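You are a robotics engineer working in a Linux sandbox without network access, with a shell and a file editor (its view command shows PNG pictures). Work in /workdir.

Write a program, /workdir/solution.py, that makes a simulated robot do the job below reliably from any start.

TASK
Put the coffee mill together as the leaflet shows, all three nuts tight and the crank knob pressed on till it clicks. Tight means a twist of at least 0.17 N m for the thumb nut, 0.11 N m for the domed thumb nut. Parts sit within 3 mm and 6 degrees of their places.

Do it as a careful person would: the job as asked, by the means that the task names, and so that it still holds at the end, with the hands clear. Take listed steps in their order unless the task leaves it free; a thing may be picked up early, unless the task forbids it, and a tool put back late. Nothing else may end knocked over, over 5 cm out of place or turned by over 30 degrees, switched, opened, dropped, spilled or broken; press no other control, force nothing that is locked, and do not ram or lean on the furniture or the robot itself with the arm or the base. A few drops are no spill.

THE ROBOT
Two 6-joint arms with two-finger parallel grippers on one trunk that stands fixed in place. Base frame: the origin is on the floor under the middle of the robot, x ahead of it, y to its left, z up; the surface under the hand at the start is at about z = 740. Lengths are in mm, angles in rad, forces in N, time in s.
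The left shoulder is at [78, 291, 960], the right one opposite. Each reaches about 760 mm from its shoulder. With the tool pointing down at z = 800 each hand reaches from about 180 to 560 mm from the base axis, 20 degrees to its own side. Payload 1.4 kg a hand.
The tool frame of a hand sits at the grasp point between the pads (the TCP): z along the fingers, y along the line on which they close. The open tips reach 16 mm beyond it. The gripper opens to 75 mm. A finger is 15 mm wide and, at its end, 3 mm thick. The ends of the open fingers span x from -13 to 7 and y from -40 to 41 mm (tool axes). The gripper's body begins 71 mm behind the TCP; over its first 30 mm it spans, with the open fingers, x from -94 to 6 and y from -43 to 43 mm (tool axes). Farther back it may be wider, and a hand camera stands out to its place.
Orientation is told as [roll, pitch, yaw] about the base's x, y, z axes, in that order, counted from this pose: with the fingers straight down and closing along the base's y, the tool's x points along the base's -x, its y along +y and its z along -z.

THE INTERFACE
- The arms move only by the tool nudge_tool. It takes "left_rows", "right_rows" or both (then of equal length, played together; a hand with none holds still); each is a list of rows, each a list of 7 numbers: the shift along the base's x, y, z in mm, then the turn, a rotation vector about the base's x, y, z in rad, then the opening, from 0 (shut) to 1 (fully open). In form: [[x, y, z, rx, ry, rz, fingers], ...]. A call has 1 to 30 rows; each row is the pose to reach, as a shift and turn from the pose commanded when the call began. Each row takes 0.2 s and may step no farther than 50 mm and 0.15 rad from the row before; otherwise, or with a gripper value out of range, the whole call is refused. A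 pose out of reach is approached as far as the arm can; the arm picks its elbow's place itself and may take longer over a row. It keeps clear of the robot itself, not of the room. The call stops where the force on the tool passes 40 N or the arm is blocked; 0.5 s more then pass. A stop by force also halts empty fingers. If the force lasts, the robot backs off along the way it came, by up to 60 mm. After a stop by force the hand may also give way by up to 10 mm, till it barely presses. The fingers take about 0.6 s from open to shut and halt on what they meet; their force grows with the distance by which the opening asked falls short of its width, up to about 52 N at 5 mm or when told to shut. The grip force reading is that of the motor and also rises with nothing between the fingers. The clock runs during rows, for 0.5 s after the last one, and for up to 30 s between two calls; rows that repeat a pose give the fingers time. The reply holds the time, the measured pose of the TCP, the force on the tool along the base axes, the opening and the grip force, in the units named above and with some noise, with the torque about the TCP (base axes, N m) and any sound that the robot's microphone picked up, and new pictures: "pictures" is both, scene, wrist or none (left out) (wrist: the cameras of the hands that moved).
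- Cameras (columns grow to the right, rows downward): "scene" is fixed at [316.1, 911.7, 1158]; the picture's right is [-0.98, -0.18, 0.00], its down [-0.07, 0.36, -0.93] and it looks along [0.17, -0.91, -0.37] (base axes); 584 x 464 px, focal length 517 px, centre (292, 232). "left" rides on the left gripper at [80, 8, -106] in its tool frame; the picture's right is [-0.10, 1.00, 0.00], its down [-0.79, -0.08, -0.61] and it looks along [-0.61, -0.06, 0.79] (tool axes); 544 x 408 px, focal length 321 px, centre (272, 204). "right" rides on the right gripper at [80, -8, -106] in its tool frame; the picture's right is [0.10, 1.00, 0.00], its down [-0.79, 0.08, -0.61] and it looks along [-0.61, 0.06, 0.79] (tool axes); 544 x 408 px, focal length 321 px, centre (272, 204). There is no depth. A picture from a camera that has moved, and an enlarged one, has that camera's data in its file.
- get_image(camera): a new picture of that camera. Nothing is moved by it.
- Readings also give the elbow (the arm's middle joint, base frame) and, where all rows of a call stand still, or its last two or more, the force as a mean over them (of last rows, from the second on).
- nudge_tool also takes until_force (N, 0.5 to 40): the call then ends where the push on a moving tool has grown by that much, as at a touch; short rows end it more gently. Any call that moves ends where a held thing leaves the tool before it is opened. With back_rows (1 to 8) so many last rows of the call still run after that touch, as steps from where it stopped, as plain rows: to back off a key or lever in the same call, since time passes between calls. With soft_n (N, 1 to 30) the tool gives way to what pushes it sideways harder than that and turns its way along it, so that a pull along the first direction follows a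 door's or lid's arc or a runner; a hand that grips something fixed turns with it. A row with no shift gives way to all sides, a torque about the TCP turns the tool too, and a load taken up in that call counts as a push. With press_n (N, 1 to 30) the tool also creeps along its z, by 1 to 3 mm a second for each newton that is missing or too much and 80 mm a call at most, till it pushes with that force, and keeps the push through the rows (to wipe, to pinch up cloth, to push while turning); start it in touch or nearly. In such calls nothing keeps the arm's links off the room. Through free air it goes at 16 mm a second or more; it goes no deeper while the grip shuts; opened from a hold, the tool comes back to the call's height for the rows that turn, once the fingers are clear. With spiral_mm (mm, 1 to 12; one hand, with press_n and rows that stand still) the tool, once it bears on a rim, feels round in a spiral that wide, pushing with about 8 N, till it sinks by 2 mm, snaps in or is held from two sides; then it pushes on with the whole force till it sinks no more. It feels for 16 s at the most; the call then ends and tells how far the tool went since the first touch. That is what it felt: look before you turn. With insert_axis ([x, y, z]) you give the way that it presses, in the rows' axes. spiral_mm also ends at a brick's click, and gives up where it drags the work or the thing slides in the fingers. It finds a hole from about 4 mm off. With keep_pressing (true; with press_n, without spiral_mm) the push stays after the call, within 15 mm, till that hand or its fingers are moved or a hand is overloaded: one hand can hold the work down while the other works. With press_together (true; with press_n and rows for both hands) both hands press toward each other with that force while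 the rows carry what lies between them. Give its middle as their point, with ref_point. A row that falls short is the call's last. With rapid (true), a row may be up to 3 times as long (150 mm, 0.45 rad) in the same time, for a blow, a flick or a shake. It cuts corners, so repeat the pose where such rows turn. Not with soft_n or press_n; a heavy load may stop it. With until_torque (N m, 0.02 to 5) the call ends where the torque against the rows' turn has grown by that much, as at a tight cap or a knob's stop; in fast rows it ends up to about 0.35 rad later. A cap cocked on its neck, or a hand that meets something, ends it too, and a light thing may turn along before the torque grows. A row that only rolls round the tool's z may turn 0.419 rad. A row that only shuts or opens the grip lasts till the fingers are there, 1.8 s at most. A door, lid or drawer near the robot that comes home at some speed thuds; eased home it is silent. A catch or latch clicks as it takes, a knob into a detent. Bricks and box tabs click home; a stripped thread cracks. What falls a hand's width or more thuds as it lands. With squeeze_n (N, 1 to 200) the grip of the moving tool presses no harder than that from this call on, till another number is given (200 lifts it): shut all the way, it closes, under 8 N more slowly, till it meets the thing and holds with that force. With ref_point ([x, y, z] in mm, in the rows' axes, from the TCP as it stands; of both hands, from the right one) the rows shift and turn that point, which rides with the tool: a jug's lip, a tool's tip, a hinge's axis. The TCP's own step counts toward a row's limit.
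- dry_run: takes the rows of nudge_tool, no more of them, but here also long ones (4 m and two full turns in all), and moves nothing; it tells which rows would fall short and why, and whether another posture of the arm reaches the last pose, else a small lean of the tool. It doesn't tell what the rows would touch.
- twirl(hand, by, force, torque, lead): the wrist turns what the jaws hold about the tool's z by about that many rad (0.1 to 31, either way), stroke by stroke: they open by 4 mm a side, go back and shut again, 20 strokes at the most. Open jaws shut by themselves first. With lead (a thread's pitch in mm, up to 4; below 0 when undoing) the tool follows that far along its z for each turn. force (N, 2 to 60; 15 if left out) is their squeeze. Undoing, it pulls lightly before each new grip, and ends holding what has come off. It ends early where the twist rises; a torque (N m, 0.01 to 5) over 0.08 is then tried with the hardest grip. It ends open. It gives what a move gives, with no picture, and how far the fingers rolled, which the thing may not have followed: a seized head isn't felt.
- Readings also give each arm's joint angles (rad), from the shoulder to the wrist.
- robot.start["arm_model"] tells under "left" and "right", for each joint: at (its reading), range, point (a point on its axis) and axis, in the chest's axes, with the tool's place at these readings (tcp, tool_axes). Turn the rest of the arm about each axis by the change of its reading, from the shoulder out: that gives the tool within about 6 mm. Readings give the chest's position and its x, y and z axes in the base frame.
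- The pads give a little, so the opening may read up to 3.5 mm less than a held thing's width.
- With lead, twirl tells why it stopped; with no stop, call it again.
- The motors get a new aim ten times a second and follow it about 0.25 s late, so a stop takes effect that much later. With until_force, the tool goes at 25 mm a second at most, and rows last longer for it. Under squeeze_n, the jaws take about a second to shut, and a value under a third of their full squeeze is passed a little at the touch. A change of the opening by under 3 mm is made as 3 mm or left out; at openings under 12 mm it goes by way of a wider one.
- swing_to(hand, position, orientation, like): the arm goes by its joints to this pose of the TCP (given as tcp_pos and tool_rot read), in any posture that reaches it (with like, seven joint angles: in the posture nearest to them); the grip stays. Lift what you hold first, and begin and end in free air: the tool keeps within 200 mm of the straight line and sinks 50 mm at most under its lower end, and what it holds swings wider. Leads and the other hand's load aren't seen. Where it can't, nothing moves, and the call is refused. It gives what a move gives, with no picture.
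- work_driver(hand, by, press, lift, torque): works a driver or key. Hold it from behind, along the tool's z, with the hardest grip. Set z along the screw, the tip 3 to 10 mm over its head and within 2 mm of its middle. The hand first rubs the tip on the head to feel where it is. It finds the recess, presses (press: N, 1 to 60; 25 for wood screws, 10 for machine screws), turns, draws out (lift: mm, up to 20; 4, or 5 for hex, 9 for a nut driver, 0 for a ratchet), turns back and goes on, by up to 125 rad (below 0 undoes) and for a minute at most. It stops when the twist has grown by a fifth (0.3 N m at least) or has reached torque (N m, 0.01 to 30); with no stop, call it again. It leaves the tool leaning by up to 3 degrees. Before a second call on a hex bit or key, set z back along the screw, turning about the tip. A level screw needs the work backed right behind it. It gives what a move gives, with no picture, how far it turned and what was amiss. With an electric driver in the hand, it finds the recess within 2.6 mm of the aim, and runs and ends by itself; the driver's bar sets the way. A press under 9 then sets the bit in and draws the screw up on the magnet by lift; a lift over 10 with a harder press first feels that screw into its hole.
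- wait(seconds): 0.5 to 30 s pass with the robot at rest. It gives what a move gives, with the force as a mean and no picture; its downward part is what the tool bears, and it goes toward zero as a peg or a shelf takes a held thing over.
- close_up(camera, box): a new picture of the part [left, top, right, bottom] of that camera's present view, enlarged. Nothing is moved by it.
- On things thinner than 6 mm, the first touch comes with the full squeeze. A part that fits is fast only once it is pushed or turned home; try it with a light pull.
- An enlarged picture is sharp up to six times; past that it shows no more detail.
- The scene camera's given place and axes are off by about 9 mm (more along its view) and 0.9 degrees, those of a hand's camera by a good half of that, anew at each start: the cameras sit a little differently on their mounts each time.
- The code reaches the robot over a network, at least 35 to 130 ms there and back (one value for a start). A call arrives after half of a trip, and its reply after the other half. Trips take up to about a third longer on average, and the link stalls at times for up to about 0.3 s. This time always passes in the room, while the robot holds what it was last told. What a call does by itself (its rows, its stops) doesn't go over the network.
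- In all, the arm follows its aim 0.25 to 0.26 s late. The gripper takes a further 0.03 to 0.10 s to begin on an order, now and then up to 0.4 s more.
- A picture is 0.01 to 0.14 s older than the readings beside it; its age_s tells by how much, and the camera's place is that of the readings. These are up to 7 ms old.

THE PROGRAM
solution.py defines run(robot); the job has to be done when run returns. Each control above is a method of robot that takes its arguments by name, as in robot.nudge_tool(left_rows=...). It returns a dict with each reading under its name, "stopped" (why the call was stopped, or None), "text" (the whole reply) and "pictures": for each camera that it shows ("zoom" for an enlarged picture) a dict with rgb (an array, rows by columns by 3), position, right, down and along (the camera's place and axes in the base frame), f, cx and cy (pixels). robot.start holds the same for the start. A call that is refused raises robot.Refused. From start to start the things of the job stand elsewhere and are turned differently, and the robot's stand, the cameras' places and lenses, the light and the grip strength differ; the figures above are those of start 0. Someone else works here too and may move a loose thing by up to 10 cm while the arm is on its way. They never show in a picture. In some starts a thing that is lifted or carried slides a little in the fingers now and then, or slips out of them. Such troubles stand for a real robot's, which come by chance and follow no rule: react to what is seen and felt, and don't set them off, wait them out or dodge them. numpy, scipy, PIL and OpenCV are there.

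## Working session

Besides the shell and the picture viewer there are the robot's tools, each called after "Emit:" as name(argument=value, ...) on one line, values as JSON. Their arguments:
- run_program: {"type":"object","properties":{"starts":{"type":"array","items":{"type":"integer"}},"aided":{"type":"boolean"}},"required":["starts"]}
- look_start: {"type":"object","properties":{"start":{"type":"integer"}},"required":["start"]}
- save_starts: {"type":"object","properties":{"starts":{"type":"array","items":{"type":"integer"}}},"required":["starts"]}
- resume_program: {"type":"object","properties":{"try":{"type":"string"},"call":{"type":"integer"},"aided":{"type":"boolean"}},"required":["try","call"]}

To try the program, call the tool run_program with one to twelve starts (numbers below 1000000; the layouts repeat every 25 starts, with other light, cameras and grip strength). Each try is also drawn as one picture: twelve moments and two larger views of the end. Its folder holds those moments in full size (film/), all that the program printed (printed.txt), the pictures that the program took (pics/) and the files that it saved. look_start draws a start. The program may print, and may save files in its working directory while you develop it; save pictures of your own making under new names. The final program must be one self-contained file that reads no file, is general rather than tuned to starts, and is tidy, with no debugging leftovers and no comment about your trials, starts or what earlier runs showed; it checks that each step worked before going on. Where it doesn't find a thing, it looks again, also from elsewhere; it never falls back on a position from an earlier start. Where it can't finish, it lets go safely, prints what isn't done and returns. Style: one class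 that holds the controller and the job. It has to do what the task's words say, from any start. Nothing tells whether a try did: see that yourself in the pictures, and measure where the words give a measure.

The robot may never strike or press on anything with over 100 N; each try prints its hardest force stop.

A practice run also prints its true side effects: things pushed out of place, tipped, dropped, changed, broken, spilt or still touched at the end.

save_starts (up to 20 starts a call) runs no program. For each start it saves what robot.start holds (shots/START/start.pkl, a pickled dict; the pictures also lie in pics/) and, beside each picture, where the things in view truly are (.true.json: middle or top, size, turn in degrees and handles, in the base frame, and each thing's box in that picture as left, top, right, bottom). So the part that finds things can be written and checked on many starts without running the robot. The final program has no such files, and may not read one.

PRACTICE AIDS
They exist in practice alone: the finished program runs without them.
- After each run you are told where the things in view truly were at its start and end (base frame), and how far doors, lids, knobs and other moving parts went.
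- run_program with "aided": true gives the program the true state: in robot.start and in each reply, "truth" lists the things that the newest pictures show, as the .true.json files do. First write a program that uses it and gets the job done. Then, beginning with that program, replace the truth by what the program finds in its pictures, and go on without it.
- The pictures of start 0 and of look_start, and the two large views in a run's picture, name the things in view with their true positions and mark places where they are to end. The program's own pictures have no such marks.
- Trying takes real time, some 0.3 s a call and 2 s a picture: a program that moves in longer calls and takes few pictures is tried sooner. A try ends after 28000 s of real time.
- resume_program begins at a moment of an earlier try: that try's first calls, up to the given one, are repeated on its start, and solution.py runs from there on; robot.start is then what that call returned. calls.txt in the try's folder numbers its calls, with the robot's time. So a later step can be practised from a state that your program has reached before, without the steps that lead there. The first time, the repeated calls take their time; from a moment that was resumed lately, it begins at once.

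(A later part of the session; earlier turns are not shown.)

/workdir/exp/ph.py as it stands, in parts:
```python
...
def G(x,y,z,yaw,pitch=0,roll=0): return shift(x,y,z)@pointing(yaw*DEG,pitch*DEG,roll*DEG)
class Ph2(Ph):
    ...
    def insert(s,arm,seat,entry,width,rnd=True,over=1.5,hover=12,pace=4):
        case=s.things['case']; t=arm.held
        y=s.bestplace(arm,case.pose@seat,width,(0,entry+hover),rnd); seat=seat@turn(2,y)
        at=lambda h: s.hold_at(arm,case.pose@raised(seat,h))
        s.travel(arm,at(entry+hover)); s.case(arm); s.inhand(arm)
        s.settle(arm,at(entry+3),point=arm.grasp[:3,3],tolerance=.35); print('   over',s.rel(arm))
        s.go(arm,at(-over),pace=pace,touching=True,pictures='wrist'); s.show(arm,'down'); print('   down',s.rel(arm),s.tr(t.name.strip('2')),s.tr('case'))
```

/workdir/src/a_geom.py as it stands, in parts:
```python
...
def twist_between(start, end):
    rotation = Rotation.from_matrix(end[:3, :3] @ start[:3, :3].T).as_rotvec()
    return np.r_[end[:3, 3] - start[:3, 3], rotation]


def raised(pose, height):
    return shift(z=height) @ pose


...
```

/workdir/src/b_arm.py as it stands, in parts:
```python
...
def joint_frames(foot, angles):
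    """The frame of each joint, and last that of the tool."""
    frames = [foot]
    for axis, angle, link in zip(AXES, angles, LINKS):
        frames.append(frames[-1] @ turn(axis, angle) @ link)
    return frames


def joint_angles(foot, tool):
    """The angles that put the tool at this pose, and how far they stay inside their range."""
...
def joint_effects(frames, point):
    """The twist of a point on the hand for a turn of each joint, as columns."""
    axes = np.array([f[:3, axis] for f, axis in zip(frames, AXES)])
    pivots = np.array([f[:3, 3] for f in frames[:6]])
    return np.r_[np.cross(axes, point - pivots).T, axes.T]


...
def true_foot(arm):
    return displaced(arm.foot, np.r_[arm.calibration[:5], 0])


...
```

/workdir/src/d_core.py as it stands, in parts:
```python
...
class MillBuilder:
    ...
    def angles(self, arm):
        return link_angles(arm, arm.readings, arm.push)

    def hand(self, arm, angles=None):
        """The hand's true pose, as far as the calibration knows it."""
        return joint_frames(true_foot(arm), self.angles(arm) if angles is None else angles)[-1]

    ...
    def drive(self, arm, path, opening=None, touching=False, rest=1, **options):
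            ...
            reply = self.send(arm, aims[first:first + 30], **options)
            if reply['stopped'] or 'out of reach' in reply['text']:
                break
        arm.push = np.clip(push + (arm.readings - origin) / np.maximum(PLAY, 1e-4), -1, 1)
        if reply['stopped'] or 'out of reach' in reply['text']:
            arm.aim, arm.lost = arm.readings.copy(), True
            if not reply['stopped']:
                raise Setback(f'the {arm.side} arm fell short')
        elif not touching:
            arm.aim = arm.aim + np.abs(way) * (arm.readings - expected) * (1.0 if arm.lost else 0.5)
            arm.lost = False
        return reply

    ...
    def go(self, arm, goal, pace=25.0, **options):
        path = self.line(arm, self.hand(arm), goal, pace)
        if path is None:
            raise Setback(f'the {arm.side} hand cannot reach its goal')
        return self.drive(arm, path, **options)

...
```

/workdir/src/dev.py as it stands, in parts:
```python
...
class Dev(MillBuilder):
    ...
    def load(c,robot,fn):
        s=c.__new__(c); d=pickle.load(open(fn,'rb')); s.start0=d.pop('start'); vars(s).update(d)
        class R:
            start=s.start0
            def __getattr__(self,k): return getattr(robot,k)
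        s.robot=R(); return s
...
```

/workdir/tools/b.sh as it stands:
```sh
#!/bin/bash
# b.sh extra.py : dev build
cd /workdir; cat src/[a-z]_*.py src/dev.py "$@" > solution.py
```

```bash
cd /workdir; cat $(ls -d runs/* | tail -1)/printed.txt
```

```text
joint 1 25>9.4(7.6) 1>1.3(7.3) 1>0.1(8.2) 1>0.1(9.1) 1>2.9(7.2) 2>0.1(9.1) 2>2.3(8.8) 2>0.3(10.5) 4>2.5(12.0) -25>-6.1(-6.9) -5>-6.7(-5.2) -5>-3.6(-6.7) -5>-6.3(-5.3) -2>-1.7(-5.6) -1>0.1(-6.7) -1>-0.6(-7.2) -1>-4.7(-3.5) -1>-0.2(-4.3) -2>-2.5(-3.8) -4>-2.1(-5.7) | cross 6.0
joint 2 25>19.2(15.2) 1>6.2(10.1) 1>-1.3(12.4) 1>0.0(13.4) 1>0.5(13.9) 2>4.2(11.7) 2>-1.7(15.4) 2>0.3(17.2) 4>0.1(21.1) -25>-0.6(-3.3) -5>-0.3(-8.1) -5>0.6(-13.6) -5>-1.9(-16.8) -2>-0.1(-18.7) -1>0.2(-19.9) -1>-0.5(-20.5) -1>-0.9(-20.6) -1>-0.1(-21.5) -2>0.1(-23.6) -4>0.6(-28.2) | cross 5.3
joint 3 25>28.0(-4.9) 1>0.0(-3.9) 1>-0.9(-2.0) 1>-0.6(-0.4) 1>-0.1(0.7) 2>-0.3(3.1) 2>-1.0(6.0) 2>1.6(6.4) 4>-0.2(10.6) -25>-13.9(-0.5) -5>-4.3(-1.2) -5>0.1(-6.2) -5>-8.1(-3.1) -2>-2.0(-3.1) -1>-0.9(-3.2) -1>-6.2(2.0) -1>-1.0(2.0) -1>-0.3(1.3) -2>1.1(-1.8) -4>0.3(-6.2) | cross 5.0
joint 4 40>22.5(17.0) 2>6.5(12.4) 2>9.0(5.4) 2>0.9(6.5) 2>0.1(8.4) 4>0.6(11.8) 4>4.5(11.3) 4>5.0(10.3) 8>4.8(13.5) -20>-1.6(-4.8) -4>-0.7(-8.1) -4>0.5(-12.6) -4>-7.5(-9.0) -4>-2.1(-10.9) -2>0.4(-13.3) -2>-0.8(-14.5) -2>-8.1(-8.4) -2>-0.5(-9.8) -4>-3.6(-10.2) -8>-5.8(-12.4) | cross 5.5
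joint 5 40>21.3(13.1) 2>7.0(8.1) 2>0.2(9.9) 2>0.9(11.0) 2>2.0(11.0) 4>2.0(13.0) 4>3.2(13.8) 4>2.0(15.8) 8>14.2(9.6) -20>-0.0(-10.4) -4>-3.0(-11.4) -4>-4.2(-11.2) -4>-4.9(-10.3) -4>-4.0(-10.3) -2>-1.0(-11.3) -2>-3.0(-10.3) -2>-0.1(-12.2) -2>-0.0(-14.2) -4>-4.0(-14.2) -8>-11.0(-11.2) | cross 3.6
joint 6 40>31.3(9.5) 2>4.7(6.7) 2>2.8(5.9) 2>0.1(7.8) 2>2.5(7.4) 4>4.7(6.7) 4>3.2(7.5) 4>2.2(9.3) 8>9.7(7.6) -20>-1.6(-10.8) -4>1.3(-16.2) -4>-8.1(-12.1) -4>0.0(-16.1) -4>-7.0(-13.1) -2>-2.2(-12.9) -2>0.0(-14.9) -2>-4.0(-12.9) -2>-1.8(-13.1) -4>-3.4(-13.7) -8>-7.2(-14.5) | cross 3.6
joint 1 25>10.7(8.8) 1>2.4(7.4) 1>0.0(8.4) 1>0.0(9.4) 1>0.2(10.2) 2>0.7(11.4) 2>2.5(10.9) 2>0.4(12.5) 4>1.9(14.6) -25>-10.3(-0.2) -5>-3.1(-2.1) -5>-6.8(-0.3) -5>-2.0(-3.3) -2>-2.6(-2.7) -1>-0.5(-3.3) -1>-2.9(-1.4) -1>0.0(-2.4) -1>-4.0(0.6) -2>-2.0(0.6) -4>-3.1(-0.3) | cross 12.7
joint 2 25>2.7(11.3) 1>0.7(11.6) 1>-0.3(12.9) 1>0.1(13.8) 1>0.0(14.8) 2>0.0(16.7) 2>0.1(18.6) 2>-0.4(21.0) 4>1.0(24.1) -25>-0.5(-0.4) -5>0.3(-5.6) -5>-2.1(-8.5) -5>-2.6(-10.9) -2>0.2(-13.1) -1>-0.0(-14.0) -1>-0.1(-14.9) -1>-0.1(-15.8) -1>-0.3(-16.5) -2>-3.5(-15.1) -4>-4.1(-14.9) | cross 2.6
joint 3 25>20.0(-4.5) 1>1.2(-4.7) 1>-0.7(-3.0) 1>0.4(-2.4) 1>1.8(-3.2) 2>11.2(-12.4) 2>0.3(-10.7) 2>1.3(-10.0) 4>10.6(-16.6) -25>-2.4(-39.3) -5>-0.6(-43.7) -5>-18.4(-30.3) -5>-3.8(-31.5) -2>-3.7(-29.8) -1>-1.2(-29.6) -1>-5.5(-25.1) -1>-1.0(-25.1) -1>-0.7(-25.4) -2>1.2(-28.6) -4>-6.7(-25.8) | cross 5.1000000000000005
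joint 4 40>22.2(30.0) 2>8.6(23.4) 2>-1.3(26.7) 2>11.8(16.9) 2>1.6(17.2) 4>-2.6(23.8) 4>2.5(25.3) 4>-0.1(29.4) 8>14.1(23.3) -20>-1.6(4.9) -4>0.1(0.8) -4>-0.2(-3.0) -4>-7.3(0.3) -4>-6.8(3.1) -2>0.2(0.9) -2>0.3(-1.4) -2>-1.9(-1.5) -2>-2.8(-0.6) -4>0.5(-5.1) -8>-11.9(-1.2) | cross 5.8
joint 5 40>21.7(11.8) 2>4.2(9.5) 2>0.0(11.5) 2>6.7(6.8) 2>1.0(7.8) 4>-0.5(12.4) 4>10.7(5.7) 4>-0.3(9.9) 8>11.7(6.3) -20>-1.9(-11.8) -4>-0.0(-15.8) -4>-5.6(-14.2) -4>-1.9(-16.2) -4>-6.3(-13.9) -2>-1.0(-15.0) -2>0.0(-17.0) -2>-11.4(-7.6) -2>1.9(-11.5) -4>-1.9(-13.6) -8>-10.7(-10.9) | cross 4.3
joint 6 40>25.7(1.6) 2>3.6(0.0) 2>5.5(-3.5) 2>1.7(-3.2) 2>0.0(-1.2) 4>0.0(2.8) 4>13.2(-6.5) 4>0.6(-3.1) 8>9.9(-4.9) -20>-0.5(-24.4) -4>-5.5(-22.9) -4>-1.3(-25.6) -4>-0.8(-28.8) -4>-4.0(-28.8) -2>0.4(-31.1) -2>-8.6(-24.5) -2>-1.8(-24.7) -2>0.0(-26.7) -4>-3.0(-27.7) -8>-8.2(-27.5) | cross 2.5
joint 1 25>27.9(2.6) 1>0.1(3.4) 1>0.5(4.0) 1>1.6(3.4) 1>0.2(4.2) 2>0.5(5.7) 2>2.6(5.1) 2>1.6(5.5) 4>3.4(6.0) -25>-8.6(-10.4) -5>-6.3(-9.1) -5>-3.3(-10.8) -5>-6.5(-9.3) -2>-0.2(-11.1) -1>-1.8(-10.3) -1>-1.6(-9.7) -1>-3.0(-7.6) -1>-0.4(-8.3) -2>-3.4(-6.9) -4>-2.0(-8.9) | cross 10.8
joint 2 25>25.7(12.7) 1>2.7(11.0) 1>0.1(11.9) 1>-1.1(14.0) 1>0.0(15.0) 2>0.1(16.9) 2>1.5(17.4) 2>-0.3(19.6) 4>2.4(21.3) -25>-0.1(-3.6) -5>-0.9(-7.8) -5>0.1(-12.8) -5>0.8(-18.7) -2>-1.6(-19.0) -1>0.4(-20.4) -1>-0.0(-21.4) -1>-1.4(-21.0) -1>0.5(-22.5) -2>-0.6(-23.9) -4>0.5(-28.4) | cross 6.3
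joint 3 25>12.6(19.1) 1>1.4(18.7) 1>10.3(9.4) 1>-0.3(10.7) 1>0.3(11.4) 2>-1.6(15.0) 2>0.0(17.0) 2>3.1(16.0) 4>6.5(13.5) -25>-7.7(-3.9) -5>-1.5(-7.4) -5>-1.8(-10.6) -5>-14.4(-1.1) -2>2.4(-5.6) -1>0.5(-7.1) -1>-2.8(-5.3) -1>-0.5(-5.8) -1>-5.7(-1.0) -2>0.2(-3.2) -4>-3.9(-3.3) | cross 5.2
joint 4 40>21.9(5.2) 2>8.2(-0.9) 2>5.9(-4.8) 2>0.6(-3.4) 2>-2.0(0.6) 4>7.3(-2.7) 4>2.1(-0.8) 4>3.6(-0.4) 8>9.1(-1.5) -20>0.8(-22.2) -4>-3.1(-23.1) -4>-2.7(-24.4) -4>0.6(-29.1) -4>-13.3(-19.8) -2>0.9(-22.7) -2>0.0(-24.7) -2>0.6(-27.3) -2>-6.3(-23.0) -4>-1.1(-25.9) -8>-9.1(-24.8) | cross 4.8999999999999995
joint 5 40>21.1(13.4) 2>5.7(9.6) 2>-0.1(11.7) 2>0.1(13.7) 2>7.7(8.0) 4>1.4(10.6) 4>6.4(8.2) 4>3.6(8.6) 8>7.0(9.6) -20>-1.4(-9.0) -4>0.1(-13.1) -4>-2.2(-14.9) -4>-7.7(-11.2) -4>-1.4(-13.8) -2>-4.4(-11.4) -2>-1.3(-12.1) -2>0.0(-14.1) -2>-7.2(-8.9) -4>0.1(-13.0) -8>-7.8(-13.1) | cross 3.3
joint 6 40>27.8(20.6) 2>3.5(19.1) 2>1.6(19.5) 2>1.2(20.3) 2>1.0(21.3) 4>1.2(24.1) 4>9.3(18.8) 4>3.2(19.6) 8>10.0(17.6) -20>0.0(-2.4) -4>-7.3(0.9) -4>0.0(-3.1) -4>-6.1(-1.0) -4>-2.6(-2.4) -2>-0.5(-3.9) -2>-4.2(-1.7) -2>-2.7(-0.9) -2>0.0(-2.9) -4>-5.5(-1.4) -8>-4.2(-5.3) | cross 5.1000000000000005
```

```bash
cd /workdir && sed -i 's/        elif not touching:/        elif not touching and getattr(self, "observe", True):/' src/d_core.py && cat > exp/p5.py <<'E'
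def run(robot):
    s=Ph2(robot); s.observe=False; L,R=s.arms; A=L
    rng=np.random.default_rng(0); log=[]
    s.go(R,G(230,-430,985,-30,5))
    def rec(tag,goal):
        l=s.last; log.append(dict(tag=tag,aim=A.aim.copy(),q=A.readings.copy(),F=l['left_contact_force'],T=l['left_wrist_torque'],err=twist_between(goal,s.hand(A)),goal=joint_angles(true_foot(A),goal)[0],ang=s.angles(A),push=A.push.copy(),foot=A.foot,t=l['time_s']))
    k=0
    while k<36:
        P=G(rng.uniform(280,480),rng.uniform(50,380),rng.uniform(900,930),rng.uniform(-80,60),rng.choice([0,0,15]))
        if joint_angles(true_foot(A),raised(P,40))[1]<.1: continue
        pace=(2,4,8)[k%3]; k+=1
        s.go(A,raised(P,30),rest=1); rec('far',raised(P,30))
        s.go(A,raised(P,12),pace=pace,rest=3); rec(f'a{pace}',raised(P,12))
        s.go(A,P,pace=pace,rest=3); rec(f'b{pace}',P)
    pickle.dump(log,open('log.pkl','wb')); print(s.last['text'])
E
tools/b.sh exp/ph.py exp/p5.py
```

```text
(no output)
```

Emit:
run_program(starts=[11,12], aided=true)

```text
start 11: the program ran to its end; ended at 273 s after 109 calls; force stops 0; side effects: none; picture: runs/020_start11/film.png
truly, at the start (base frame, mm): coffee mill case middle [429.0, 78.0, 794.0], turned -91.0 degrees; mill drawer middle [263.0, 79.0, 763.0], turned -1.0 degrees; grinding ring middle [322.0, -50.0, 752.0], turned -121.0 degrees; spindle middle [491.0, -157.0, 813.0], turned -70.0 degrees; hopper middle [521.0, 248.0, 760.0], turned 73.0 degrees; hopper lid middle [364.0, 225.0, 751.0], turned -142.0 degrees; bush middle [556.0, 23.0, 745.0], turned -17.0 degrees; setting wheel middle [371.0, -189.0, 744.0], turned 132.0 degrees; crank middle [253.0, 250.0, 750.0], turned -72.0 degrees; washer middle [443.0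, -175.0, 774.0], turned -70.0 degrees; thumb nut middle [524.0, -42.0, 752.0], turned 131.0 degrees; thumb nut middle [256.0, -38.0, 752.0], turned -168.0 degrees; domed thumb nut middle [552.0, 91.0, 751.0], turned 29.0 degrees; crank knob middle [577.0, -96.0, 757.0], turned 59.0 degrees; bamboo peg middle [315.0, -255.0, 790.0], turned -90.0 degrees; bamboo peg middle [357.0, -255.0, 790.0], turned -90.0 degrees
truly, at the end (base frame, mm): coffee mill case middle [429.0, 78.0, 794.0], turned -91.0 degrees; mill drawer middle [263.0, 79.0, 763.0], turned -1.0 degrees; grinding ring middle [322.0, -50.0, 752.0], turned -121.0 degrees; spindle middle [491.0, -157.0, 813.0], turned -70.0 degrees; hopper middle [521.0, 248.0, 760.0], turned 73.0 degrees; hopper lid middle [364.0, 225.0, 751.0], turned -142.0 degrees; bush middle [556.0, 23.0, 745.0], turned -17.0 degrees; setting wheel middle [371.0, -189.0, 744.0], turned 132.0 degrees; crank middle [253.0, 250.0, 750.0], turned -72.0 degrees; washer middle [443.0, -175.0, 774.0], turned -70.0 degrees; thumb nut middle [256.0, -38.0, 752.0], turned -168.0 degrees; domed thumb nut middle [552.0, 91.0, 751.0], turned 29.0 degrees; crank knob middle [577.0, -96.0, 757.0], turned 59.0 degrees; bamboo rail middle [265.0, -505.0, 751.0], turned -90.0 degrees; bamboo peg middle [315.0, -299.0, 790.0], turned -90.0 degrees; bamboo rail middle [323.0, -505.0, 751.0], turned -90.0 degrees
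time_s: 272.9
left_tcp_pos: [294.1, 214.9, 919.0]
left_tool_rot: [-0.019, -0.251, -0.964]
left_contact_force: [-0.2, -1.7, 2.6]
left_mean force: [-0.14, -1.86, 2.71]
left_wrist_torque: [0.08, 0.07, 0.05]
left_opening: 75.0
left_grasp_force: 0.1
left_joint angles: [0.34, -0.105, 0.0, 2.152, 0.899, 1.41, -0.609]
left_elbow: [53.0, 301.9, 1222.8]
right_tcp_pos: [233.5, -435.6, 981.9]
right_tool_rot: [0.0, -0.082, -0.527]
right_contact_force: [0.1, -0.5, -0.3]
right_mean force: [0.02, -0.05, 0.16]
right_wrist_torque: [-0.01, 0.03, -0.04]
right_opening: 75.0
right_grasp_force: 0.2
right_joint angles: [-0.646, -0.106, 0.0, 1.908, 1.26, 1.562, -0.119]
right_elbow: [52.9, -295.0, 1221.9]
left joints allow a turn about the tool's z of: [1.396, -2.967]
chest position: [0.1, -0.0, 959.8]
chest axes: [[1.0, 0.0, 0.0], [0.0, 1.0, 0.0], [0.0, 0.0, 1.0]]

start 12: the program ran to its end; ended at 276 s after 109 calls; force stops 0; side effects: none; picture: runs/020_start12/film.png
truly, at the start (base frame, mm): coffee mill case middle [368.0, 153.0, 794.0], turned -92.0 degrees; mill drawer middle [215.0, 182.0, 763.0], turned -20.0 degrees; grinding ring middle [497.0, 40.0, 752.0], turned 4.0 degrees; spindle middle [523.0, -52.0, 813.0], turned -96.0 degrees; hopper middle [463.0, 310.0, 760.0], turned -93.0 degrees; hopper lid middle [313.0, 361.0, 751.0], turned 85.0 degrees; bush middle [411.0, -48.0, 745.0], turned -63.0 degrees; setting wheel middle [242.0, -16.0, 744.0], turned 65.0 degrees; crank middle [210.0, 349.0, 750.0], turned 133.0 degrees; washer middle [472.0, -47.0, 774.0], turned -96.0 degrees; thumb nut middle [326.0, -104.0, 752.0], turned -32.0 degrees; thumb nut middle [484.0, 94.0, 752.0], turned 14.0 degrees; domed thumb nut middle [520.0,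 195.0, 751.0], turned -66.0 degrees; crank knob middle [396.0, 8.0, 757.0], turned -94.0 degrees; bamboo peg middle [307.0, -155.0, 790.0], turned -90.0 degrees; bamboo peg middle [349.0, -155.0, 790.0], turned -90.0 degrees
truly, at the end (base frame, mm): coffee mill case middle [368.0, 153.0, 794.0], turned -92.0 degrees; mill drawer middle [215.0, 182.0, 763.0], turned -20.0 degrees; grinding ring middle [497.0, 40.0, 752.0], turned 4.0 degrees; spindle middle [523.0, -52.0, 813.0], turned -96.0 degrees; hopper middle [463.0, 310.0, 760.0], turned -93.0 degrees; hopper lid middle [313.0, 361.0, 751.0], turned 85.0 degrees; bush middle [411.0, -48.0, 745.0], turned -63.0 degrees; setting wheel middle [242.0, -16.0, 744.0], turned 65.0 degrees; crank middle [210.0, 349.0, 750.0], turned 133.0 degrees; washer middle [472.0, -47.0, 774.0], turned -96.0 degrees; thumb nut middle [326.0, -104.0, 752.0], turned -32.0 degrees; thumb nut middle [484.0, 94.0, 752.0], turned 14.0 degrees; domed thumb nut middle [520.0, 195.0, 751.0], turned -66.0 degrees; crank knob middle [396.0, 8.0, 757.0], turned -94.0 degrees; bamboo rail middle [215.0, -405.0, 751.0], turned -90.0 degrees; bamboo rail middle [273.0, -405.0, 751.0], turned -90.0 degrees
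time_s: 275.6
left_tcp_pos: [292.6, 214.7, 917.1]
left_tool_rot: [-0.022, -0.249, -0.953]
left_contact_force: [0.2, -1.1, 3.1]
left_mean force: [-0.02, -0.6, 3.11]
left_wrist_torque: [0.09, 0.03, -0.05]
left_opening: 75.0
left_grasp_force: 0.0
left_joint angles: [0.342, -0.106, 0.0, 2.161, 0.894, 1.41, -0.599]
left_elbow: [51.9, 302.9, 1223.2]
right_tcp_pos: [234.2, -434.2, 981.8]
right_tool_rot: [0.0, -0.08, -0.527]
right_contact_force: [0.3, 0.3, 0.5]
right_mean force: [-0.06, 0.07, 0.43]
right_wrist_torque: [-0.02, 0.04, 0.0]
right_opening: 75.0
right_grasp_force: 0.0
right_joint angles: [-0.641, -0.105, 0.0, 1.908, 1.26, 1.562, -0.113]
right_elbow: [54.1, -295.0, 1223.0]
left joints allow a turn about the tool's z of: [1.396, -2.793]
chest position: [-0.0, -0.1, 960.1]
chest axes: [[1.0, 0.0, 0.0], [0.0, 1.0, 0.0], [0.0, 0.0, 1.0]]
```

```bash
cd /workdir; cat > old/an5.py <<'E'
import sys,glob,pickle; sys.path.insert(0,'.')
exec(open('src/a_geom.py').read()+open('src/b_arm.py').read())
np.set_printoptions(precision=2,suppress=True,linewidth=190)
for f in sorted(glob.glob('runs/*/log.pkl'))[-2:]:
    log=pickle.load(open(f,'rb')); print(f)
    lag=np.array([l['aim']-l['q'] for l in log]); tau=[]
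    for l in log:
        fr=joint_frames(l['foot'],l['q']); J=joint_effects(fr,fr[-1][:3,3]); tau.append(J[:3].T@l['F']/1e3+J[3:].T@l['T'])
    tau=np.array(tau); still=np.array([l['tag']!='far' for l in log])
    for j in range(6):
        for m,n in((still,'still'),(~still,'far')):
            k,c=np.polyfit(lag[m,j],tau[m,j],1); print(j+1,n,'K %.1f c %.3f res(mrad) %.1f  lag sd %.1f'%(k,c,np.std(tau[m,j]-k*lag[m,j]-c)/abs(k)*1e3,lag[m,j].std()*1e3),end=' | ')
        print()
    for tag in('far','a2','a4','a8','b2','b4','b8'):
        E=np.array([l['err'] for l in log if l['tag']==tag]); D=np.array([l['ang']-l['goal'] for l in log if l['tag']==tag])*1e3
        print(tag,'mean',E.mean(0)[:3],'sd',E.std(0)[:3],'joint mean',D.mean(0),'sd',D.std(0))
    for j in range(6):
        dq=np.r_[0,np.diff([l['q'][j] for l in log])]
        print(j+1,[('%.1f+-%.1f (%d)'%(lag[m,j].mean()*1e3,lag[m,j].std()*1e3,m.sum()) if m.any() else '-') for m in(still&(dq>.006),still&(dq<-.006),~still&(dq>.02),~still&(dq<-.02))])
E
python3 old/an5.py
```

```text
runs/020_start11/log.pkl
1 still K -38.6 c -0.029 res(mrad) 5.0  lag sd 6.3 | 1 far K -34.5 c -0.002 res(mrad) 6.8  lag sd 5.9 | 
2 still K -4.3 c -0.688 res(mrad) 52.9  lag sd 10.3 | 2 far K 20.9 c 0.503 res(mrad) 24.8  lag sd 19.3 | 
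3 still K -22.8 c -0.324 res(mrad) 21.9  lag sd 4.7 | 3 far K -123.4 c 0.080 res(mrad) 8.5  lag sd 13.6 | 
4 still K 23.4 c 0.339 res(mrad) 20.7  lag sd 4.1 | 4 far K 48.6 c 0.269 res(mrad) 29.1  lag sd 11.1 | 
5 still K -3.5 c -0.057 res(mrad) 50.6  lag sd 9.1 | 5 far K -6.2 c -0.004 res(mrad) 27.3  lag sd 10.9 | 
6 still K -8.6 c 0.028 res(mrad) 7.2  lag sd 7.9 | 6 far K -6.3 c 0.002 res(mrad) 31.0  lag sd 13.2 | 
far mean [ 0.03 -0.71  0.31] sd [1.04 1.34 1.16] joint mean [-1.35 -1.97  1.04 -2.5  -1.38 -0.57] sd [3.42 5.1  6.36 6.06 3.3  6.02]
a2 mean [-0.82 -0.26  0.13] sd [0.59 0.49 1.06] joint mean [-0.57  0.21 -0.2   3.33 -1.02 -0.5 ] sd [1.61 3.88 5.02 4.58 1.86 1.6 ]
a4 mean [-0.83 -0.32 -0.44] sd [0.58 0.53 1.17] joint mean [-1.24  3.28 -2.09  5.27 -0.36  0.4 ] sd [1.5  4.58 3.11 4.16 1.25 2.61]
a8 mean [-1.02  0.03 -0.13] sd [0.73 0.69 1.24] joint mean [ 0.08  2.07 -1.23  5.15 -0.6  -1.  ] sd [2.12 4.84 4.01 2.77 1.94 3.41]
b2 mean [-1.09  0.14 -0.22] sd [0.61 0.56 1.57] joint mean [-0.19 -0.5   2.47  2.03 -0.33 -0.86] sd [1.13 4.49 5.34 5.15 1.98 1.38]
b4 mean [-1.15 -0.11 -0.11] sd [0.67 0.68 1.08] joint mean [-0.5   1.24 -0.67  5.27 -0.63 -0.79] sd [1.7  4.3  4.38 2.99 2.5  1.59]
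b8 mean [-1.15  0.02 -0.34] sd [0.81 0.59 1.34] joint mean [-0.58  1.75  0.37  4.03  0.33 -0.49] sd [1.33 5.1  4.62 3.15 2.17 2.55]
1 ['6.3+-2.1 (13)', '-6.9+-1.8 (8)', '5.5+-4.3 (18)', '-3.2+-3.2 (16)']
2 ['12.6+-4.4 (47)', '-', '16.8+-11.8 (15)', '-13.1+-13.0 (19)']
3 ['13.2+-4.7 (72)', '-', '2.4+-14.2 (16)', '-14.1+-6.9 (19)']
4 ['-', '-13.2+-4.1 (72)', '11.2+-5.2 (24)', '-3.6+-13.5 (9)']
5 ['8.8+-2.6 (12)', '-6.8+-2.0 (6)', '12.3+-2.1 (16)', '-9.9+-3.4 (15)']
6 ['7.1+-2.2 (14)', '-5.6+-2.5 (14)', '12.7+-3.3 (21)', '-12.7+-3.7 (14)']
runs/020_start12/log.pkl
1 still K -50.7 c -0.007 res(mrad) 4.1  lag sd 5.8 | 1 far K -42.5 c -0.063 res(mrad) 4.7  lag sd 5.3 | 
2 still K -11.5 c -0.616 res(mrad) 19.9  lag sd 8.6 | 2 far K 23.7 c 0.560 res(mrad) 24.1  lag sd 19.1 | 
3 still K 17.6 c -0.889 res(mrad) 28.0  lag sd 4.0 | 3 far K -133.6 c -0.185 res(mrad) 5.9  lag sd 14.1 | 
4 still K -24.9 c -0.218 res(mrad) 19.5  lag sd 4.0 | 4 far K 74.7 c 0.146 res(mrad) 18.2  lag sd 8.5 | 
5 still K -6.4 c 0.010 res(mrad) 28.6  lag sd 9.2 | 5 far K -2.3 c -0.017 res(mrad) 63.7  lag sd 11.2 | 
6 still K -7.4 c 0.005 res(mrad) 9.9  lag sd 7.8 | 6 far K -4.1 c 0.006 res(mrad) 46.0  lag sd 13.3 | 
far mean [-0.39 -0.17 -0.28] sd [0.81 0.92 1.31] joint mean [ 0.07 -1.79  3.22 -2.8  -1.24 -0.22] sd [2.16 4.35 4.5  3.97 3.61 6.08]
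a2 mean [ 0.19 -0.35 -0.01] sd [0.31 0.31 1.01] joint mean [-0.36  1.5  -1.44  0.38 -1.05  0.11] sd [0.94 3.69 3.01 2.57 1.26 2.1 ]
a4 mean [-0.16 -0.19 -0.46] sd [0.4  0.33 0.73] joint mean [-0.02 -0.19  2.47 -2.3  -1.03  1.65] sd [0.91 3.63 3.55 3.63 1.86 2.78]
a8 mean [-0.24  0.03 -0.61] sd [0.56 0.34 1.22] joint mean [-0.34  2.45  0.46 -0.06  0.14  0.16] sd [1.15 4.99 4.   4.51 1.32 2.4 ]
b2 mean [ 0.16  0.06 -0.04] sd [0.44 0.51 1.15] joint mean [ 0.74  0.47  0.2  -0.78 -0.56 -0.55] sd [1.47 4.43 3.9  4.43 1.81 1.8 ]
b4 mean [-0.05 -0.11 -0.39] sd [0.44 0.43 0.96] joint mean [ 0.29 -0.84  3.15 -3.55 -1.36 -0.35] sd [0.96 3.28 3.6  4.06 1.77 2.24]
b8 mean [-0.03  0.02 -0.35] sd [0.73 0.43 1.27] joint mean [ 0.16  2.55 -0.89  0.33 -1.53 -0.93] sd [1.18 3.79 3.42 2.44 2.57 2.33]
1 ['5.8+-1.9 (17)', '-6.4+-1.5 (15)', '4.2+-3.4 (18)', '-4.9+-1.8 (16)']
2 ['13.3+-3.8 (47)', '-', '15.9+-12.0 (15)', '-12.6+-13.9 (19)']
3 ['12.3+-4.0 (72)', '-', '2.2+-13.9 (16)', '-18.1+-4.7 (19)']
4 ['-', '-8.0+-4.0 (72)', '10.4+-3.8 (23)', '-2.3+-8.7 (10)']
5 ['9.9+-0.8 (13)', '-6.0+-1.9 (9)', '12.0+-3.1 (16)', '-9.1+-6.8 (14)']
6 ['6.1+-2.0 (16)', '-5.8+-1.1 (17)', '12.4+-3.4 (21)', '-13.6+-3.7 (14)']
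```

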